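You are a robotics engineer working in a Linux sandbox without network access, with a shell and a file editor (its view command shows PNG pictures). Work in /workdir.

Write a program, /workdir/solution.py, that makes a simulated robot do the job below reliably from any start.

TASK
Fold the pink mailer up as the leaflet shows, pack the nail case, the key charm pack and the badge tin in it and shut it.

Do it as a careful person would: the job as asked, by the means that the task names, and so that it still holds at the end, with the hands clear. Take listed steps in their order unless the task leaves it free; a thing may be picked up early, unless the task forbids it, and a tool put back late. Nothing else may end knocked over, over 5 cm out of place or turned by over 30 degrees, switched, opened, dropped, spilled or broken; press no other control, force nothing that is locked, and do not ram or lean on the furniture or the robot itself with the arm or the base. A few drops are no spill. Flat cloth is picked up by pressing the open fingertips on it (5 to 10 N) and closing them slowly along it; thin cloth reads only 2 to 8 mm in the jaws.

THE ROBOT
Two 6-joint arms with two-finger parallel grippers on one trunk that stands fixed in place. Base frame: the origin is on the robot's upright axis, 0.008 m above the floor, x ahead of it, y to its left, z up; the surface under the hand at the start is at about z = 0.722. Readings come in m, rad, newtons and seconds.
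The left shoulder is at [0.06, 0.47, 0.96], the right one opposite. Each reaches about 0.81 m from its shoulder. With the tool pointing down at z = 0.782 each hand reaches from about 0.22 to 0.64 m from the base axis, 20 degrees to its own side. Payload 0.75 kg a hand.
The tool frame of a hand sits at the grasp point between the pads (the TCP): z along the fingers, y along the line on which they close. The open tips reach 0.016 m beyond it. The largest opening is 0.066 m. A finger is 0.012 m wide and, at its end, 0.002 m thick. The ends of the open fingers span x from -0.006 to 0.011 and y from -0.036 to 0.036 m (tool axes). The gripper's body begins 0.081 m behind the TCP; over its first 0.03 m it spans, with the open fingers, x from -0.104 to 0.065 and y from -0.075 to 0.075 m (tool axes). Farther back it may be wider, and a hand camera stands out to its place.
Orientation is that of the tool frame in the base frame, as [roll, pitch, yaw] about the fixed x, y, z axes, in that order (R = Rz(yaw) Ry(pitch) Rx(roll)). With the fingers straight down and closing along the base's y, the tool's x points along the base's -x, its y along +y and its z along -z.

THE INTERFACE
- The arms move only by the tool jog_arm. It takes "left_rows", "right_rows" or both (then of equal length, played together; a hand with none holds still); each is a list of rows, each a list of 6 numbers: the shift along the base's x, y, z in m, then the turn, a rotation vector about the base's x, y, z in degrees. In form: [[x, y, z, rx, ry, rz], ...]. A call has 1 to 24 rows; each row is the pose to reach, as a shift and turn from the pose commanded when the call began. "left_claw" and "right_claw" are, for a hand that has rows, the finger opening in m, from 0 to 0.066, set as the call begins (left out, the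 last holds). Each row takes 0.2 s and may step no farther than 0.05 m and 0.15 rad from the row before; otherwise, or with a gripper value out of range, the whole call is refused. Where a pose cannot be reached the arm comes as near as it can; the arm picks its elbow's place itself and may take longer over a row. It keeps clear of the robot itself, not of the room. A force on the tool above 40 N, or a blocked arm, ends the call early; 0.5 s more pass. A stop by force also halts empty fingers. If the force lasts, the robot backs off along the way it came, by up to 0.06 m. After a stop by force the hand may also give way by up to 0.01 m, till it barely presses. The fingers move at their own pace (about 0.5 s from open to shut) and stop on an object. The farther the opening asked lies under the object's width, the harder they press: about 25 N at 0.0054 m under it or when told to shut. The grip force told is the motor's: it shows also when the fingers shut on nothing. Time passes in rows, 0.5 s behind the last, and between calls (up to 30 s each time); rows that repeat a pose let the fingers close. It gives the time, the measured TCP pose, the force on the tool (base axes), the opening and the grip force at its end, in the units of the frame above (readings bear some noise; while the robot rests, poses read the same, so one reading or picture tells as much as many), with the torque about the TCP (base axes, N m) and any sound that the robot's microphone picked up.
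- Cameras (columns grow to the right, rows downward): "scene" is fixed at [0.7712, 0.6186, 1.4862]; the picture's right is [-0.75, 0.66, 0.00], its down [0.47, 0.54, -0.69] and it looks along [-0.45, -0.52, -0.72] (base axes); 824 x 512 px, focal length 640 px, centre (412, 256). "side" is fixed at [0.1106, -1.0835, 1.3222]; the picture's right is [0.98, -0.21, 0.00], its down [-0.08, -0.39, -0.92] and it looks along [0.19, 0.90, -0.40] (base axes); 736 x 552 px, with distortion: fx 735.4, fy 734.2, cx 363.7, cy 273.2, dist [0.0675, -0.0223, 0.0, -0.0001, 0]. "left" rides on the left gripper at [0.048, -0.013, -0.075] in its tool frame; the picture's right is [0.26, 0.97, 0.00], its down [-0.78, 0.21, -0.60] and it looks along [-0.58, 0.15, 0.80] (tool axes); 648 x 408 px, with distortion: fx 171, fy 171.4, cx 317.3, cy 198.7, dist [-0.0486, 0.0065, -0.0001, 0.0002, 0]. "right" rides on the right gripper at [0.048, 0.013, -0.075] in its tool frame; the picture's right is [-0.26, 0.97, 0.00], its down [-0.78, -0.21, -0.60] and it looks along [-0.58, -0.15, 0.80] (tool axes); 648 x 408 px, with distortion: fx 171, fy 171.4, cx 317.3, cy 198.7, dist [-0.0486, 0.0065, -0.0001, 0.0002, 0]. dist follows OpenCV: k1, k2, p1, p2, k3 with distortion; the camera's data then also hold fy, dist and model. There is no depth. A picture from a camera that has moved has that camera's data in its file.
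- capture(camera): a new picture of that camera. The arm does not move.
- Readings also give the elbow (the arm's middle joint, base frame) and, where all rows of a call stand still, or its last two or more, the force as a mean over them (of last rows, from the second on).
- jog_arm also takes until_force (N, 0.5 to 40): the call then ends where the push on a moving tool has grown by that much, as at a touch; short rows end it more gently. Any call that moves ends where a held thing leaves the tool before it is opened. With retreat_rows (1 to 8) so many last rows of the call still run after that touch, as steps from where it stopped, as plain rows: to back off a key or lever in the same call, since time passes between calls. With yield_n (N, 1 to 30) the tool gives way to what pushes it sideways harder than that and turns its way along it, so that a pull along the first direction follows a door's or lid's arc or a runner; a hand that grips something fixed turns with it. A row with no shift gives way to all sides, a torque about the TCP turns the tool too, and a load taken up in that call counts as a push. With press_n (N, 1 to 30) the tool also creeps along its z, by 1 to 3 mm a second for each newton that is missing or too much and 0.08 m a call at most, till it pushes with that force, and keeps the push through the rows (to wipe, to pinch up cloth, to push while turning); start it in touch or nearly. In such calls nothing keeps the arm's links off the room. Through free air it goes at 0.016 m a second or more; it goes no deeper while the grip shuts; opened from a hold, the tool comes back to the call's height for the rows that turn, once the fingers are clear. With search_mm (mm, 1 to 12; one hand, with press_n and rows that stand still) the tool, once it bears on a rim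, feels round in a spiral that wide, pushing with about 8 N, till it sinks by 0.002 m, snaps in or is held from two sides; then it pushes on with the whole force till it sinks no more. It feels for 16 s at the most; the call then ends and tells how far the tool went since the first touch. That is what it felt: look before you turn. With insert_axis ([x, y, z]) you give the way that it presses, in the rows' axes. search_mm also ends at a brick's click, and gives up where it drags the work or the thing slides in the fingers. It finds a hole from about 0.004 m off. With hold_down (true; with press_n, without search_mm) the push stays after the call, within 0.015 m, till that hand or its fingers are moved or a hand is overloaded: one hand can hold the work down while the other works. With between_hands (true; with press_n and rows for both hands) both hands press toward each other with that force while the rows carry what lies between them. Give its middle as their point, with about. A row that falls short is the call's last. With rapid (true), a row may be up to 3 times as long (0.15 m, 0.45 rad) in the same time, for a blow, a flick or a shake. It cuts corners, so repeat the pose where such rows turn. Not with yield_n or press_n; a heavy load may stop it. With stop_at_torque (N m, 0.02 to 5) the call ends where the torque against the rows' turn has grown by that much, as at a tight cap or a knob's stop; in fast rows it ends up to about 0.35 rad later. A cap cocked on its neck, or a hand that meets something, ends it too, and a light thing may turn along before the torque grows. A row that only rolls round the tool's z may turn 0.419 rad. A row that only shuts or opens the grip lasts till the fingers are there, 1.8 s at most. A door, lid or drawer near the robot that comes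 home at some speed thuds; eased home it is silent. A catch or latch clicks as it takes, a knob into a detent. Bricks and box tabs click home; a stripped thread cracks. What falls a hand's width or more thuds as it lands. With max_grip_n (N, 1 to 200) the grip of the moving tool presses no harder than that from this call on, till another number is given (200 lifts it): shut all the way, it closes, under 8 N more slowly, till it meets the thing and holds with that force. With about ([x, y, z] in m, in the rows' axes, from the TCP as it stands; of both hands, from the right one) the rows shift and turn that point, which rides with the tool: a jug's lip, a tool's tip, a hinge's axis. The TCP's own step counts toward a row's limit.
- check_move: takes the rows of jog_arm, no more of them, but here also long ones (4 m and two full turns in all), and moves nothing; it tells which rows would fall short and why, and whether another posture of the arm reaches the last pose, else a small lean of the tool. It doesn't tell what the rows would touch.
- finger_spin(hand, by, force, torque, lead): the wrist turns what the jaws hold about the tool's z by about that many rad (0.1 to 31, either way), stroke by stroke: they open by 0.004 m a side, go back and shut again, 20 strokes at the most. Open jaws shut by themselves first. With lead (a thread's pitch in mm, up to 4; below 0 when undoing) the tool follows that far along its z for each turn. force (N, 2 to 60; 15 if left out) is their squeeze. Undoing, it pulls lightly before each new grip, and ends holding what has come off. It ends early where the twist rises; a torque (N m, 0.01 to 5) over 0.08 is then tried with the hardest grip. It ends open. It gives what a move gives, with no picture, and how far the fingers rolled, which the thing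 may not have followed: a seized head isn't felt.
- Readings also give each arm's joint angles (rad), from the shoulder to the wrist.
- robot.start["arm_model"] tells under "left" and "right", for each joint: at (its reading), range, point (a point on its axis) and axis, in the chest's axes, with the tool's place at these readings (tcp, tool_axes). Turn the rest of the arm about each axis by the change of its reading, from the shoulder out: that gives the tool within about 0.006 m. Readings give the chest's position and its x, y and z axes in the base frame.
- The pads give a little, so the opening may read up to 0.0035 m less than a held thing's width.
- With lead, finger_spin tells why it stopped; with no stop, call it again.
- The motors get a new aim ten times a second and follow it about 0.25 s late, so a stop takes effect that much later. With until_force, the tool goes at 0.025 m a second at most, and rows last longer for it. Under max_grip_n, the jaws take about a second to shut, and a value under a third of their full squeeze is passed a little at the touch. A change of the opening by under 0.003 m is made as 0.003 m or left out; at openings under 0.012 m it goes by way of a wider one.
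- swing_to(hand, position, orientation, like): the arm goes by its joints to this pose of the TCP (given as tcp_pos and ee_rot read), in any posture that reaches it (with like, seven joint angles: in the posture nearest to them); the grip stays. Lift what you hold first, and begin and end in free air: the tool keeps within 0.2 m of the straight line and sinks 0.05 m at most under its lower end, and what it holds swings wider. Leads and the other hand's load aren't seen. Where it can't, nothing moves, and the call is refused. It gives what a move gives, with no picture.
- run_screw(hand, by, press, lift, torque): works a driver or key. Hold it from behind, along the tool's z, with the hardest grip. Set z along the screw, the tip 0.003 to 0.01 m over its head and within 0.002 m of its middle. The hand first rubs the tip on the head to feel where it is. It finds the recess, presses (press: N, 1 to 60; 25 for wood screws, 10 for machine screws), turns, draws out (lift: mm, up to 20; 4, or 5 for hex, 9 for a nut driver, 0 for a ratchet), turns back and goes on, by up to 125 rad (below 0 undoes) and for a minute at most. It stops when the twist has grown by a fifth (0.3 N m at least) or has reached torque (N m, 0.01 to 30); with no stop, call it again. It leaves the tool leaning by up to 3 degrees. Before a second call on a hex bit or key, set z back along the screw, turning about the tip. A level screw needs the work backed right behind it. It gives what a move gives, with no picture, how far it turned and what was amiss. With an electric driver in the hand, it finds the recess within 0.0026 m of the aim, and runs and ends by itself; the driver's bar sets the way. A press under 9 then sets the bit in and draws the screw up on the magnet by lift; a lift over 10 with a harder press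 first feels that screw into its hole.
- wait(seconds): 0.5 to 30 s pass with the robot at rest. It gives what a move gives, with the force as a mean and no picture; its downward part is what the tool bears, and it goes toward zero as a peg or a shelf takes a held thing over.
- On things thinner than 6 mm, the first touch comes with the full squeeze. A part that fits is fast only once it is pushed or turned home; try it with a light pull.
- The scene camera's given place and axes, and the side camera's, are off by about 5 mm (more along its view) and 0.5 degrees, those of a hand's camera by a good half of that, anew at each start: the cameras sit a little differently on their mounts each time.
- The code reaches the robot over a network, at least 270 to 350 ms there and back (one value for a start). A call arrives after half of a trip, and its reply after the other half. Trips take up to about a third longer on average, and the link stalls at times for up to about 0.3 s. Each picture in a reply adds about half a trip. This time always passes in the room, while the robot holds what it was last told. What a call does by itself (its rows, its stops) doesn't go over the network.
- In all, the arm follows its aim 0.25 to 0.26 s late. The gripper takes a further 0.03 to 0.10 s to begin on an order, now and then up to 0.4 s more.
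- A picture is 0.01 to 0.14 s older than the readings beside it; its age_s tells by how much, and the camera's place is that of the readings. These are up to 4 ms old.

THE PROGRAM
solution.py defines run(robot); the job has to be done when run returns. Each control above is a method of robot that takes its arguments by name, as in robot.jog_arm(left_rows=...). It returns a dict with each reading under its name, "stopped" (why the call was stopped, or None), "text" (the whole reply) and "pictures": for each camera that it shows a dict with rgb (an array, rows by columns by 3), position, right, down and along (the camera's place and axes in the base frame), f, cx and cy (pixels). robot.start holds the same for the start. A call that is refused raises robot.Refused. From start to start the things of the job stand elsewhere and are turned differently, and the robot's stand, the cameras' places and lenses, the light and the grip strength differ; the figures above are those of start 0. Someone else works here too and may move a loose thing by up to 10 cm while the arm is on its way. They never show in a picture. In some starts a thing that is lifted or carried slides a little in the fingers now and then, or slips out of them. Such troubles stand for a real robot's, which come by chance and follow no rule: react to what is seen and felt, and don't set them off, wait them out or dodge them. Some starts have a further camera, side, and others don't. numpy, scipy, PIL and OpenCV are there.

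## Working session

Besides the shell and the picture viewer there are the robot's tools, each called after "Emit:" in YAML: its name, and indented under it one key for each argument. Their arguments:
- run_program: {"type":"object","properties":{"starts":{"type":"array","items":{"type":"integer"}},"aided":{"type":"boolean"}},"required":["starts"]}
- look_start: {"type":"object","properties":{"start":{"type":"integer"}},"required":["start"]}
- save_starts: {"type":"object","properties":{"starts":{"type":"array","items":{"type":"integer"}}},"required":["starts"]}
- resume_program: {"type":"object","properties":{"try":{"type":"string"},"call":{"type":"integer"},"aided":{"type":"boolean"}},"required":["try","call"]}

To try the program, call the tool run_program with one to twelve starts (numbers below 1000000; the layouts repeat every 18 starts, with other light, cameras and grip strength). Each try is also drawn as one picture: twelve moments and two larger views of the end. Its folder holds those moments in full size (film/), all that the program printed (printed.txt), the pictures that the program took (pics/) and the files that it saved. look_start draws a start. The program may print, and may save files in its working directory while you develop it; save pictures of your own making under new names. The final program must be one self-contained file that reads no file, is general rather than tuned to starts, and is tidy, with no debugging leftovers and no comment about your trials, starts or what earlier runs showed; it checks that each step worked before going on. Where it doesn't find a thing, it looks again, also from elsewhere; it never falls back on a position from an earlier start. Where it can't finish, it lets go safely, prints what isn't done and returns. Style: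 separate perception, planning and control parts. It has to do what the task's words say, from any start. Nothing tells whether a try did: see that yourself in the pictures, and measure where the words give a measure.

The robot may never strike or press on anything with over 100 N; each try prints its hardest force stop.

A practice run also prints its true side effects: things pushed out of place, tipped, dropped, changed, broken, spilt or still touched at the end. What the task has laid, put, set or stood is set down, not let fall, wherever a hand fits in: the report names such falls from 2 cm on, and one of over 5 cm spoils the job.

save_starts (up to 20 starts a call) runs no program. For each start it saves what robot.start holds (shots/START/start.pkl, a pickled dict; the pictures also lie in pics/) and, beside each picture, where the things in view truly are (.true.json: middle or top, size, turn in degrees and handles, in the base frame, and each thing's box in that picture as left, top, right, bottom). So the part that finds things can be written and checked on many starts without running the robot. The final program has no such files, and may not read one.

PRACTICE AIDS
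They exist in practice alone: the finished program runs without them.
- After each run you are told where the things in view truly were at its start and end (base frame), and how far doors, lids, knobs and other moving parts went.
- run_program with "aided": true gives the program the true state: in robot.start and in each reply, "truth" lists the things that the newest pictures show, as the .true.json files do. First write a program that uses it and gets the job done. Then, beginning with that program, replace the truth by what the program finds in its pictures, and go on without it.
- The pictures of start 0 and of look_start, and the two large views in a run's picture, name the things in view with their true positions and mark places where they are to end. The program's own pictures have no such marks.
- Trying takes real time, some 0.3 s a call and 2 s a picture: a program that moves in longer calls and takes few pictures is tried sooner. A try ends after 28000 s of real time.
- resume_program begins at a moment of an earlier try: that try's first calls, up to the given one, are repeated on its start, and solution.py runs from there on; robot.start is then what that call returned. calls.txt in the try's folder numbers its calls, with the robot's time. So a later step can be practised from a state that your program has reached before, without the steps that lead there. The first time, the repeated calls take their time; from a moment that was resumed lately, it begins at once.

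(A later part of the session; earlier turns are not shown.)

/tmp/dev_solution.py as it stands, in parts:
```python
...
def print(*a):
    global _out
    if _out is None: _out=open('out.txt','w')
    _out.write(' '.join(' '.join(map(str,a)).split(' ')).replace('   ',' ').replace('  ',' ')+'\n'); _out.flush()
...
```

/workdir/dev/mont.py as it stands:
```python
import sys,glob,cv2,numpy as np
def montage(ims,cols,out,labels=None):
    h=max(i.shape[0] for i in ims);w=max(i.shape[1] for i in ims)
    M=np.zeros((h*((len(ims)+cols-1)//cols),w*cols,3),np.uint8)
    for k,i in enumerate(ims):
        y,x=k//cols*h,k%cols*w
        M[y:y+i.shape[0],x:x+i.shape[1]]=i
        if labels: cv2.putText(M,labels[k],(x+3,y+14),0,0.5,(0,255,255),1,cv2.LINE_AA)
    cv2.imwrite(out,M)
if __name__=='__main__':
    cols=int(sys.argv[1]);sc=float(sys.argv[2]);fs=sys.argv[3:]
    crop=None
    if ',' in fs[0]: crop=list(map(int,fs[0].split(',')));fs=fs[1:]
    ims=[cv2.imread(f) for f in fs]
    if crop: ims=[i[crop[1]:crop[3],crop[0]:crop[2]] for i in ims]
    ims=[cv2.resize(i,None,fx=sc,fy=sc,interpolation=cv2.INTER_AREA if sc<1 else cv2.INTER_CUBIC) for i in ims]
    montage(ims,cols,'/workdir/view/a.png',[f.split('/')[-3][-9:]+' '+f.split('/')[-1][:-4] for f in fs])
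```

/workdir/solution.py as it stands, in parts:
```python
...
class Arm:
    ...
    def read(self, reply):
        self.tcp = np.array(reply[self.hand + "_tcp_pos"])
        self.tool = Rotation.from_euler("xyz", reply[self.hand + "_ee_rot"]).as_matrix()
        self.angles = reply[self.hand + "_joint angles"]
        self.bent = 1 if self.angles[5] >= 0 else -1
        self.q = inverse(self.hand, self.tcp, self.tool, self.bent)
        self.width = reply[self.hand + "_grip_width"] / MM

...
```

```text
truly, at the start (base frame, m): pink mailer middle [0.249, -0.12, 0.728], turned -105.0 degrees; nail case middle [0.293, -0.513, 0.735], turned 59.0 degrees; pink mailer inside top [0.253, -0.121, 0.729], turned -105.0 degrees; key charm pack middle [0.445, -0.376, 0.735], turned 25.0 degrees; badge tin middle [0.252, 0.169, 0.735], turned 153.0 degrees; pink mailer left outer wall middle [0.283, 0.005, 0.728], turned to -0.0 degrees (shut 90.0, open 0.0); pink mailer left back ear middle [0.367, -0.026, 0.728], turned to 0.0 degrees (shut 90.0, open 0.0); pink mailer left wall top middle [0.292, 0.039, 0.728], turned to 0.0 degrees (shut 90.0, open 0.0); pink mailer back wall middle [0.337, -0.144, 0.728], turned to -0.0 degrees (shut 90.0, open 0.0); pink mailer left front ear middle [0.194, 0.02, 0.728], turned to -0.0 degrees (shut 90.0, open 0.0); pink mailer left inner wall middle [0.3, 0.072, 0.728], turned to 0.0 degrees (shut 90.0, open 0.0); pink mailer front wall middle [0.162, -0.097, 0.728], turned to 0.0 degrees (shut 90.0, open 0.0); pink mailer left lid wing middle [0.452, -0.06, 0.728], turned to 0.0 degrees (shut 90.0, open 0.0); pink mailer lid middle [0.423, -0.166, 0.728], turned to -0.0 degrees (shut 90.0, open 0.0); pink mailer right outer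 wall middle [0.216, -0.246, 0.728], turned to -0.0 degrees (shut 90.0, open 0.0); pink mailer right back ear middle [0.304, -0.26, 0.728], turned to 0.0 degrees (shut 90.0, open 0.0)
truly, at the end (base frame, m): pink mailer middle [0.382, 0.057, 0.728], turned -91.0 degrees; nail case middle [0.384, -0.001, 0.738], turned -1.0 degrees; pink mailer inside top [0.386, 0.057, 0.729], turned -91.0 degrees; key charm pack middle [0.386, 0.11, 0.738], turned 90.0 degrees; badge tin middle [0.387, 0.051, 0.738], turned -171.0 degrees; pink mailer right wall top middle [0.381, -0.038, 0.791], turned to 81.1 degrees (shut 90.0, open 0.0); pink mailer left wall top middle [0.384, 0.153, 0.791], turned to 88.2 degrees (shut 90.0, open 0.0); pink mailer right lid wing middle [0.381, -0.03, 0.765], turned to 89.1 degrees (shut 90.0, open 0.0); pink mailer right outer wall middle [0.381, -0.041, 0.759], turned to 89.6 degrees (shut 90.0, open 0.0); pink mailer right front ear middle [0.348, -0.037, 0.758], turned to 89.5 degrees (shut 90.0, open 0.0); pink mailer right inner wall middle [0.381, -0.034, 0.761], turned to 98.2 degrees (shut 90.0, open 0.0); pink mailer left lid wing middle [0.384, 0.145, 0.765], turned to 89.4 degrees (shut 90.0, open 0.0); pink mailer left outer wall middle [0.384, 0.156, 0.759], turned to 89.6 degrees (shut 90.0, open 0.0); pink mailer left front ear middle [0.351, 0.153, 0.758], turned to 89.5 degrees (shut 90.0, open 0.0); pink mailer left inner wall middle [0.384, 0.149, 0.76], turned to 91.1 degrees (shut 90.0, open 0.0); pink mailer right back ear middle [0.413, -0.038, 0.757], turned to 89.5 degrees (shut 90.0, open 0.0)
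truly, parts that move: pink mailer left outer wall turns from 90 (shut) to 0 (open) degrees: -0 at the start, -0.1 to 90.4 on the way, 89.6 at the end; pink mailer left back ear turns from 90 (shut) to 0 (open) degrees: 0 at the start, -34.6 to 172 on the way, 89.5 at the end; pink mailer left wall top turns from 90 (shut) to 0 (open) degrees: 0 at the start, -3.7 to 99.3 on the way, 88.2 at the end; pink mailer back wall turns from 90 (shut) to 0 (open) degrees: -0 at the start, -0 to 108.3 on the way, 91.2 at the end; pink mailer left front ear turns from 90 (shut) to 0 (open) degrees: -0 at the start, -7.5 to 171.4 on the way, 89.5 at the end; pink mailer left inner wall turns from 90 (shut) to 0 (open) degrees: 0 at the start, 0 to 107.8 on the way, 91.1 at the end; pink mailer front wall turns from 90 (shut) to 0 (open) degrees: 0 at the start, 0 to 140.4 on the way, 89.2 at the end; pink mailer left lid wing turns from 90 (shut) to 0 (open) degrees: 0 at the start, 0 to 163.8 on the way, 89.4 at the end
Could not make room for it: stopped in row 9 (left hand): the held thing left the tool; the commanded pose is now the measured one.
The mailer is folded, packed and shut.

start 147: the program ran to its end; ended at 1192 s after 570 calls; force stops 0; side effects: none; picture: runs/053_start147/film.png
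truly, at the start (base frame, m): pink mailer middle [0.275, 0.033, 0.737], turned -79.0 degrees; nail case middle [0.278, -0.298, 0.744], turned -39.0 degrees; pink mailer inside top [0.279, 0.034, 0.739], turned -79.0 degrees; key charm pack middle [0.461, -0.309, 0.745], turned -143.0 degrees; badge tin middle [0.245, 0.447, 0.745], turned -73.0 degrees; pink mailer right inner wall middle [0.313, -0.162, 0.737], turned to 0.0 degrees (shut 90.0, open 0.0); pink mailer right wall top middle [0.307, -0.129, 0.737], turned to 0.0 degrees (shut 90.0, open 0.0); pink mailer right outer wall middle [0.3, -0.094, 0.737], turned to -0.0 degrees (shut 90.0, open 0.0); pink mailer right back ear middle [0.386, -0.068, 0.737], turned to 0.0 degrees (shut 90.0, open 0.0); pink mailer right front ear middle [0.211, -0.103, 0.737], turned to -0.0 degrees (shut 90.0, open 0.0); pink mailer left back ear middle [0.339, 0.169, 0.737], turned to 0.0 degrees (shut 90.0, open 0.0); pink mailer back wall middle [0.364, 0.051, 0.737], turned to -0.0 degrees (shut 90.0, open 0.0); pink mailer left outer wall middle [0.249, 0.161, 0.737], turned to -0.0 degrees (shut 90.0, open 0.0); pink mailer left lid wing middle [0.43, 0.176, 0.737], turned to 0.0 degrees (shut 90.0, open 0.0); pink mailer left wall top middle [0.243, 0.195, 0.737], turned to 0.0 degrees (shut 90.0, open 0.0); pink mailer lid middle [0.451, 0.068, 0.737], turned to -0.0 degrees (shut 90.0, open 0.0)
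truly, at the end (base frame, m): pink mailer middle [0.385, 0.062, 0.737], turned -90.0 degrees; nail case middle [0.385, 0.007, 0.747], turned -180.0 degrees; pink mailer inside top [0.389, 0.062, 0.739], turned -90.0 degrees; key charm pack middle [0.385, 0.114, 0.748], turned -89.0 degrees; badge tin middle [0.383, 0.057, 0.748], turned 167.0 degrees; pink mailer right wall top middle [0.385, -0.034, 0.801], turned to 82.3 degrees (shut 90.0, open 0.0); pink mailer left wall top middle [0.384, 0.157, 0.8], turned to 87.9 degrees (shut 90.0, open 0.0); pink mailer right lid wing middle [0.386, -0.026, 0.775], turned to 89.1 degrees (shut 90.0, open 0.0); pink mailer right outer wall middle [0.385, -0.037, 0.769], turned to 89.6 degrees (shut 90.0, open 0.0); pink mailer right front ear middle [0.352, -0.034, 0.768], turned to 89.5 degrees (shut 90.0, open 0.0); pink mailer left lid wing middle [0.384, 0.149, 0.775], turned to 89.1 degrees (shut 90.0, open 0.0); pink mailer left outer wall middle [0.384, 0.16, 0.769], turned to 89.6 degrees (shut 90.0, open 0.0); pink mailer right inner wall middle [0.385, -0.03, 0.77], turned to 96.9 degrees (shut 90.0, open 0.0); pink mailer left front ear middle [0.351, 0.156, 0.768], turned to 89.5 degrees (shut 90.0, open 0.0); pink mailer left inner wall middle [0.384, 0.153, 0.769], turned to 91.5 degrees (shut 90.0, open 0.0); pink mailer right back ear middle [0.417, -0.033, 0.767], turned to 89.5 degrees (shut 90.0, open 0.0)
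truly, parts that move: pink mailer right inner wall turns from 90 (shut) to 0 (open) degrees: 0 at the start, 0 to 109.6 on the way, 96.9 at the end; pink mailer right wall top turns from 90 (shut) to 0 (open) degrees: 0 at the start, -3.1 to 98.9 on the way, 82.3 at the end; pink mailer right outer wall turns from 90 (shut) to 0 (open) degrees: -0 at the start, -2.9 to 90.4 on the way, 89.6 at the end; pink mailer right back ear turns from 90 (shut) to 0 (open) degrees: 0 at the start, -27.1 to 167.5 on the way, 89.5 at the end; pink mailer right front ear turns from 90 (shut) to 0 (open) degrees: -0 at the start, -7.2 to 169.6 on the way, 89.5 at the end; pink mailer left back ear turns from 90 (shut) to 0 (open) degrees: 0 at the start, -31.9 to 164.7 on the way, 89.5 at the end; pink mailer back wall turns from 90 (shut) to 0 (open) degrees: -0 at the start, -0 to 107.8 on the way, 91.1 at the end; pink mailer left outer wall turns from 90 (shut) to 0 (open) degrees: -0 at the start, -0 to 90.4 on the way, 89.6 at the end
Could not make room for it: the nail case is gone from its place.
The mailer is folded, packed and shut.

start 148: the program ran to its end; ended at 1217 s after 551 calls; force stops 0; side effects: none; picture: runs/053_start148/film.png
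truly, at the start (base frame, m): pink mailer middle [0.324, -0.076, 0.728], turned -106.0 degrees; nail case middle [0.558, -0.39, 0.735], turned 48.0 degrees; pink mailer inside top [0.328, -0.077, 0.729], turned -106.0 degrees; key charm pack middle [0.463, -0.508, 0.735], turned 174.0 degrees; badge tin middle [0.437, 0.218, 0.735], turned 78.0 degrees; pink mailer left outer wall middle [0.359, 0.049, 0.728], turned to -0.0 degrees (shut 90.0, open 0.0); pink mailer left wall top middle [0.368, 0.083, 0.728], turned to 0.0 degrees (shut 90.0, open 0.0); pink mailer left inner wall middle [0.378, 0.116, 0.728], turned to 0.0 degrees (shut 90.0, open 0.0); pink mailer left front ear middle [0.271, 0.065, 0.728], turned to -0.0 degrees (shut 90.0, open 0.0); pink mailer left back ear middle [0.442, 0.016, 0.728], turned to 0.0 degrees (shut 90.0, open 0.0); pink mailer front wall middle [0.237, -0.052, 0.728], turned to 0.0 degrees (shut 90.0, open 0.0); pink mailer back wall middle [0.411, -0.101, 0.728], turned to -0.0 degrees (shut 90.0, open 0.0); pink mailer left lid wing middle [0.527, -0.019, 0.728], turned to 0.0 degrees (shut 90.0, open 0.0); pink mailer lid middle [0.497, -0.125, 0.728], turned to -0.0 degrees (shut 90.0, open 0.0); pink mailer right outer wall middle [0.289, -0.201, 0.728], turned to -0.0 degrees (shut 90.0, open 0.0); pink mailer right front ear middle [0.205, -0.169, 0.728], turned to -0.0 degrees (shut 90.0, open 0.0)
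truly, at the end (base frame, m): pink mailer middle [0.387, 0.058, 0.728], turned -91.0 degrees; nail case middle [0.385, 0.002, 0.738], turned -2.0 degrees; pink mailer inside top [0.391, 0.058, 0.729], turned -91.0 degrees; key charm pack middle [0.393, 0.111, 0.738], turned 89.0 degrees; badge tin middle [0.39, 0.058, 0.738], turned 62.0 degrees; pink mailer right wall top middle [0.385, -0.037, 0.791], turned to 80.7 degrees (shut 90.0, open 0.0); pink mailer left wall top middle [0.389, 0.153, 0.791], turned to 83.0 degrees (shut 90.0, open 0.0); pink mailer right lid wing middle [0.386, -0.029, 0.765], turned to 89.1 degrees (shut 90.0, open 0.0); pink mailer right outer wall middle [0.385, -0.041, 0.759], turned to 89.6 degrees (shut 90.0, open 0.0); pink mailer left lid wing middle [0.389, 0.145, 0.765], turned to 89.1 degrees (shut 90.0, open 0.0); pink mailer right front ear middle [0.352, -0.036, 0.758], turned to 89.5 degrees (shut 90.0, open 0.0); pink mailer left outer wall middle [0.389, 0.156, 0.759], turned to 89.6 degrees (shut 90.0, open 0.0); pink mailer right inner wall middle [0.385, -0.033, 0.761], turned to 98.5 degrees (shut 90.0, open 0.0); pink mailer left front ear middle [0.356, 0.154, 0.758], turned to 89.5 degrees (shut 90.0, open 0.0); pink mailer left inner wall middle [0.389, 0.149, 0.76], turned to 96.3 degrees (shut 90.0, open 0.0); pink mailer right back ear middle [0.417, -0.038, 0.757], turned to 89.5 degrees (shut 90.0, open 0.0)
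truly, parts that move: pink mailer left outer wall turns from 90 (shut) to 0 (open) degrees: -0 at the start, -0.4 to 90.4 on the way, 89.6 at the end; pink mailer left wall top turns from 90 (shut) to 0 (open) degrees: 0 at the start, -3.4 to 99.4 on the way, 83 at the end; pink mailer left inner wall turns from 90 (shut) to 0 (open) degrees: 0 at the start, 0 to 108.8 on the way, 96.3 at the end; pink mailer left front ear turns from 90 (shut) to 0 (open) degrees: -0 at the start, -5.1 to 170.3 on the way, 89.5 at the end; pink mailer left back ear turns from 90 (shut) to 0 (open) degrees: 0 at the start, -33.5 to 163.9 on the way, 89.5 at the end; pink mailer front wall turns from 90 (shut) to 0 (open) degrees: 0 at the start, 0 to 138.7 on the way, 89.2 at the end; pink mailer back wall turns from 90 (shut) to 0 (open) degrees: -0 at the start, -0 to 91.2 on the way, 91.2 at the end; pink mailer left lid wing turns from 90 (shut) to 0 (open) degrees: 0 at the start, 0 to 163.5 on the way, 89.1 at the end
The mailer is folded, packed and shut.

start 149: the program ran to its end; ended at 1199 s after 558 calls; force stops 0; side effects: none; picture: runs/053_start149/film.png
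truly, at the start (base frame, m): pink mailer middle [0.304, -0.131, 0.723], turned -89.0 degrees; nail case middle [0.506, -0.362, 0.73], turned -59.0 degrees; pink mailer inside top [0.308, -0.13, 0.725], turned -89.0 degrees; key charm pack middle [0.491, -0.496, 0.731], turned -3.0 degrees; badge tin middle [0.348, 0.3, 0.731], turned 143.0 degrees; pink mailer right inner wall middle [0.309, -0.33, 0.723], turned to 0.0 degrees (shut 90.0, open 0.0); pink mailer right wall top middle [0.308, -0.295, 0.723], turned to 0.0 degrees (shut 90.0, open 0.0); pink mailer right back ear middle [0.396, -0.249, 0.723], turned to 0.0 degrees (shut 90.0, open 0.0); pink mailer right outer wall middle [0.307, -0.26, 0.723], turned to -0.0 degrees (shut 90.0, open 0.0); pink mailer left outer wall middle [0.301, -0.001, 0.723], turned to -0.0 degrees (shut 90.0, open 0.0); pink mailer left wall top middle [0.3, 0.034, 0.723], turned to 0.0 degrees (shut 90.0, open 0.0); pink mailer left front ear middle [0.212, -0.012, 0.723], turned to -0.0 degrees (shut 90.0, open 0.0); pink mailer left inner wall middle [0.299, 0.069, 0.723], turned to 0.0 degrees (shut 90.0, open 0.0); pink mailer left back ear middle [0.39, -0.007, 0.723], turned to 0.0 degrees (shut 90.0, open 0.0); pink mailer right lid wing middle [0.487, -0.236, 0.723], turned to 0.0 degrees (shut 90.0, open 0.0); pink mailer right front ear middle [0.218, -0.254, 0.723], turned to -0.0 degrees (shut 90.0, open 0.0)
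truly, at the end (base frame, m): pink mailer middle [0.387, 0.06, 0.723], turned -90.0 degrees; nail case middle [0.388, 0.006, 0.733], turned 2.0 degrees; pink mailer inside top [0.391, 0.06, 0.725], turned -90.0 degrees; key charm pack middle [0.39, 0.118, 0.734], turned -91.0 degrees; badge tin middle [0.389, 0.06, 0.734], turned 100.0 degrees; pink mailer right wall top middle [0.387, -0.035, 0.787], turned to 82.0 degrees (shut 90.0, open 0.0); pink mailer left wall top middle [0.388, 0.156, 0.787], turned to 82.0 degrees (shut 90.0, open 0.0); pink mailer right outer wall middle [0.387, -0.038, 0.755], turned to 89.6 degrees (shut 90.0, open 0.0); pink mailer right lid wing middle [0.387, -0.026, 0.761], turned to 92.4 degrees (shut 90.0, open 0.0); pink mailer right front ear middle [0.354, -0.035, 0.754], turned to 89.5 degrees (shut 90.0, open 0.0); pink mailer left lid wing middle [0.388, 0.148, 0.761], turned to 89.1 degrees (shut 90.0, open 0.0); pink mailer left outer wall middle [0.388, 0.159, 0.755], turned to 89.6 degrees (shut 90.0, open 0.0); pink mailer right inner wall middle [0.387, -0.031, 0.756], turned to 97.3 degrees (shut 90.0, open 0.0); pink mailer left front ear middle [0.355, 0.156, 0.754], turned to 89.5 degrees (shut 90.0, open 0.0); pink mailer left inner wall middle [0.388, 0.152, 0.756], turned to 97.3 degrees (shut 90.0, open 0.0); pink mailer right back ear middle [0.419, -0.035, 0.753], turned to 89.5 degrees (shut 90.0, open 0.0)
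truly, parts that move: pink mailer right inner wall turns from 90 (shut) to 0 (open) degrees: 0 at the start, 0 to 109.3 on the way, 97.3 at the end; pink mailer right wall top turns from 90 (shut) to 0 (open) degrees: 0 at the start, -3.5 to 97.8 on the way, 82 at the end; pink mailer right back ear turns from 90 (shut) to 0 (open) degrees: 0 at the start, -29.5 to 169.7 on the way, 89.5 at the end; pink mailer right outer wall turns from 90 (shut) to 0 (open) degrees: -0 at the start, -4 to 90.4 on the way, 89.6 at the end; pink mailer left outer wall turns from 90 (shut) to 0 (open) degrees: -0 at the start, -0.2 to 90.4 on the way, 89.6 at the end; pink mailer left wall top turns from 90 (shut) to 0 (open) degrees: 0 at the start, -3.5 to 99.3 on the way, 82 at the end; pink mailer left front ear turns from 90 (shut) to 0 (open) degrees: -0 at the start, -5.9 to 172 on the way, 89.5 at the end; pink mailer left inner wall turns from 90 (shut) to 0 (open) degrees: 0 at the start, 0 to 108.3 on the way, 97.3 at the end
The mailer is folded, packed and shut.
```

```bash
cd /workdir; cat dev/ends.py; python3 dev/ends.py 053; cmp solution.py dev/final_053.py && echo same
```

```text
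import sys,glob,cv2,json,numpy as np
sys.path.insert(0,'/workdir/dev');sys.path.insert(0,'/workdir')
from mont import montage
import final_050 as S
ims=[];lab=[]
for d in sorted(glob.glob(f'/workdir/runs/{sys.argv[1]}_start*')):
  for cam in ('left','right'):
    f=sorted(glob.glob(d+f'/pics/*_{cam}.png'))[-1]
    im=cv2.imread(f); j=json.load(open(f[:-4]+'.json')); j['rgb']=im
    x,y=S.View(j,cam).project(np.array([0.385,0.06,0.765]))
    y=int(np.clip(y,60,im.shape[0]-60));x=int(np.clip(x,60,im.shape[1]-60))
    ims.append(cv2.resize(im[y-60:y+60,x-60:x+60],None,fx=1.8,fy=1.8,interpolation=cv2.INTER_CUBIC));lab.append(d.split('start')[1]+cam[0])
montage(ims,6,'/workdir/view/a.png',lab)
same
```

View /workdir/view/a.png

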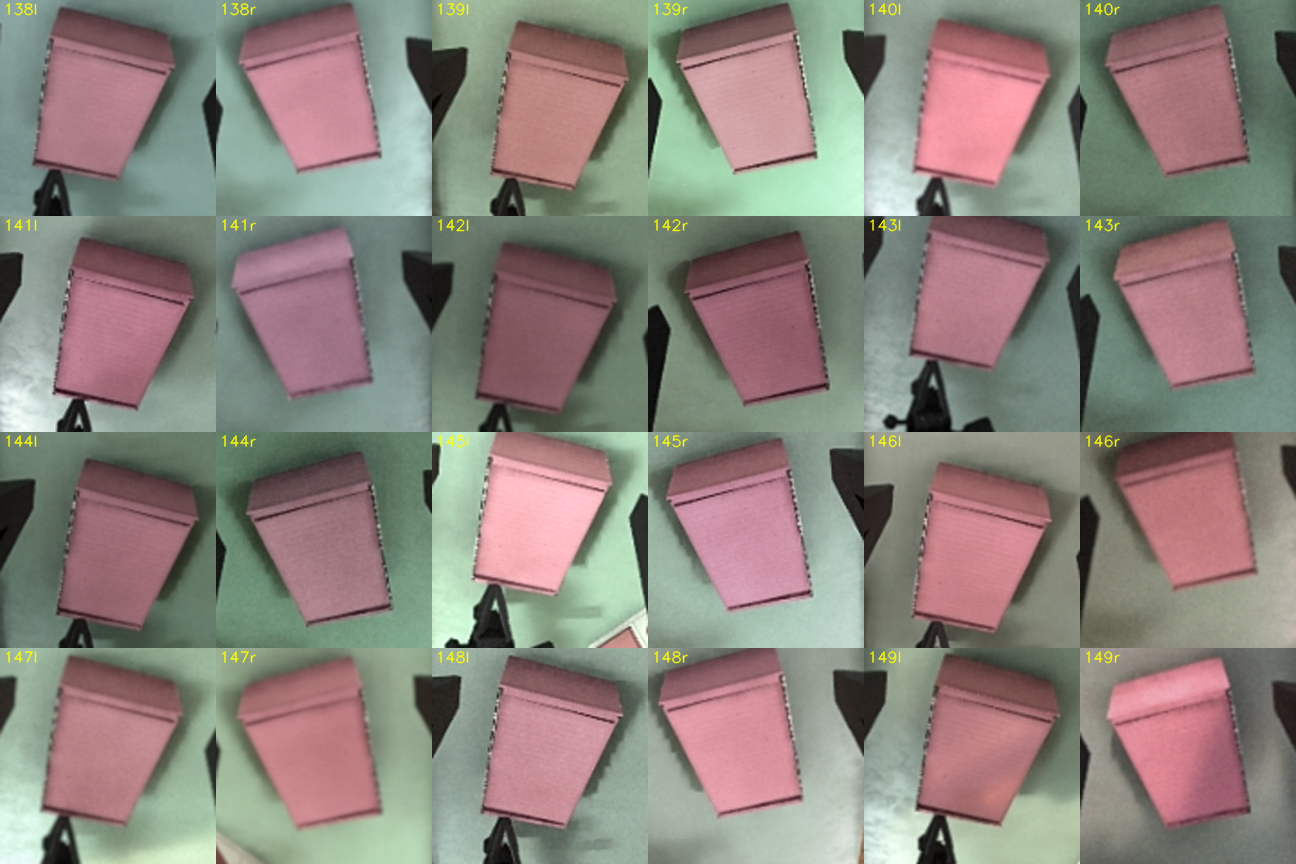

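View /workdir/runs/053_start142/film.png

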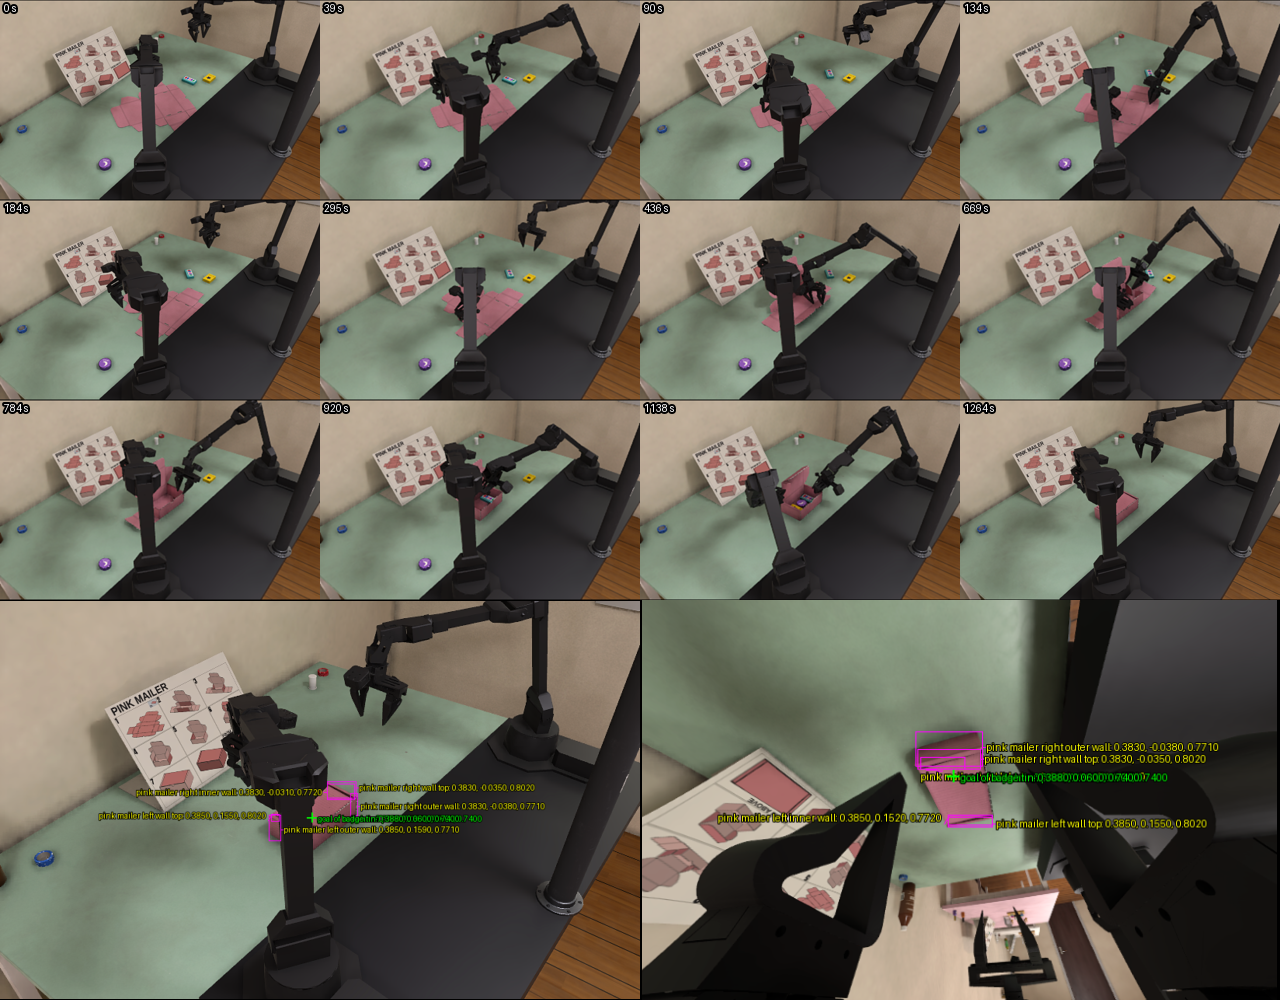

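```bash
cd /workdir && grep -n "#" solution.py | grep -v -- "-----"; echo ---; grep -n -i "open(\|truth\|pickle\|imwrite\|imread\|print(\|debug\|todo\|trial\|start [0-9]" solution.py; echo ---; python3 - <<'E'
import ast,re
s=open('solution.py').read();t=ast.parse(s)
names=[n.name for n in ast.walk(t) if isinstance(n,(ast.FunctionDef,ast.ClassDef))]+[x.id for n in t.body if isinstance(n,ast.Assign) for y in n.targets for x in ast.walk(y) if isinstance(x,ast.Name)]
print('unused:',[n for n in names if len(re.findall(r'\b'+n+r'\b',s))<2])
E
cmp solution.py runs/053_start142/solution.py && echo "same as the one tried"; cat runs/053_start*/printed.txt | sort | uniq -c
```

```text
18:# Geometry and arm kinematics
129:# The mailer: a tree of flat panels. Its frame has u toward the lid, v to the
130:# left and z up from the table; lengths are in mm and angles in degrees.
251:# Perception: cameras, the flat blank's outline, and the arms' calibration on it
760:# Planning: fingertip poses for each fold. They are laid out for the left hand
761:# and the mailer's left half; a Side mirrors them for the right.
769:# How far a hand that takes a thing leans along it and tips across it.
774:# Place of the fingertips, lean to the side and ahead, and turn of the jaws.
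1043:# Control: true fingertip paths -> jog rows, with the joints' sag and friction fed forward
1307:# Control: finding, holding and moving the mailer and the things
1612:        # The folding begins before the robot, but not much nearer to the table's edge than the blank first lay.
1809:        # Rocking the shut jaws lifts the tabs over the base where they catch on it.
2127:# The job
---
2155:                print(f"Could not {what}: {trouble}.")
2166:            print("Not done: " + "; ".join(what for what, *_ in steps[number:]) + ".")
2168:    print("The mailer is folded, packed and shut.")
---
unused: ['run', '__getitem__']
same as the one tried
      1 Could not make room for it: stopped in row 10 (left hand): the held thing left the tool; the commanded pose is now the measured one.
      1 Could not make room for it: stopped in row 9 (left hand): the held thing left the tool; the commanded pose is now the measured one.
      1 Could not make room for it: the nail case is gone from its place.
      1 Could not pack the badge tin: stopped in row 7 (left hand): the held thing left the tool; the commanded pose is now the measured one.
     12 The mailer is folded, packed and shut.
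```

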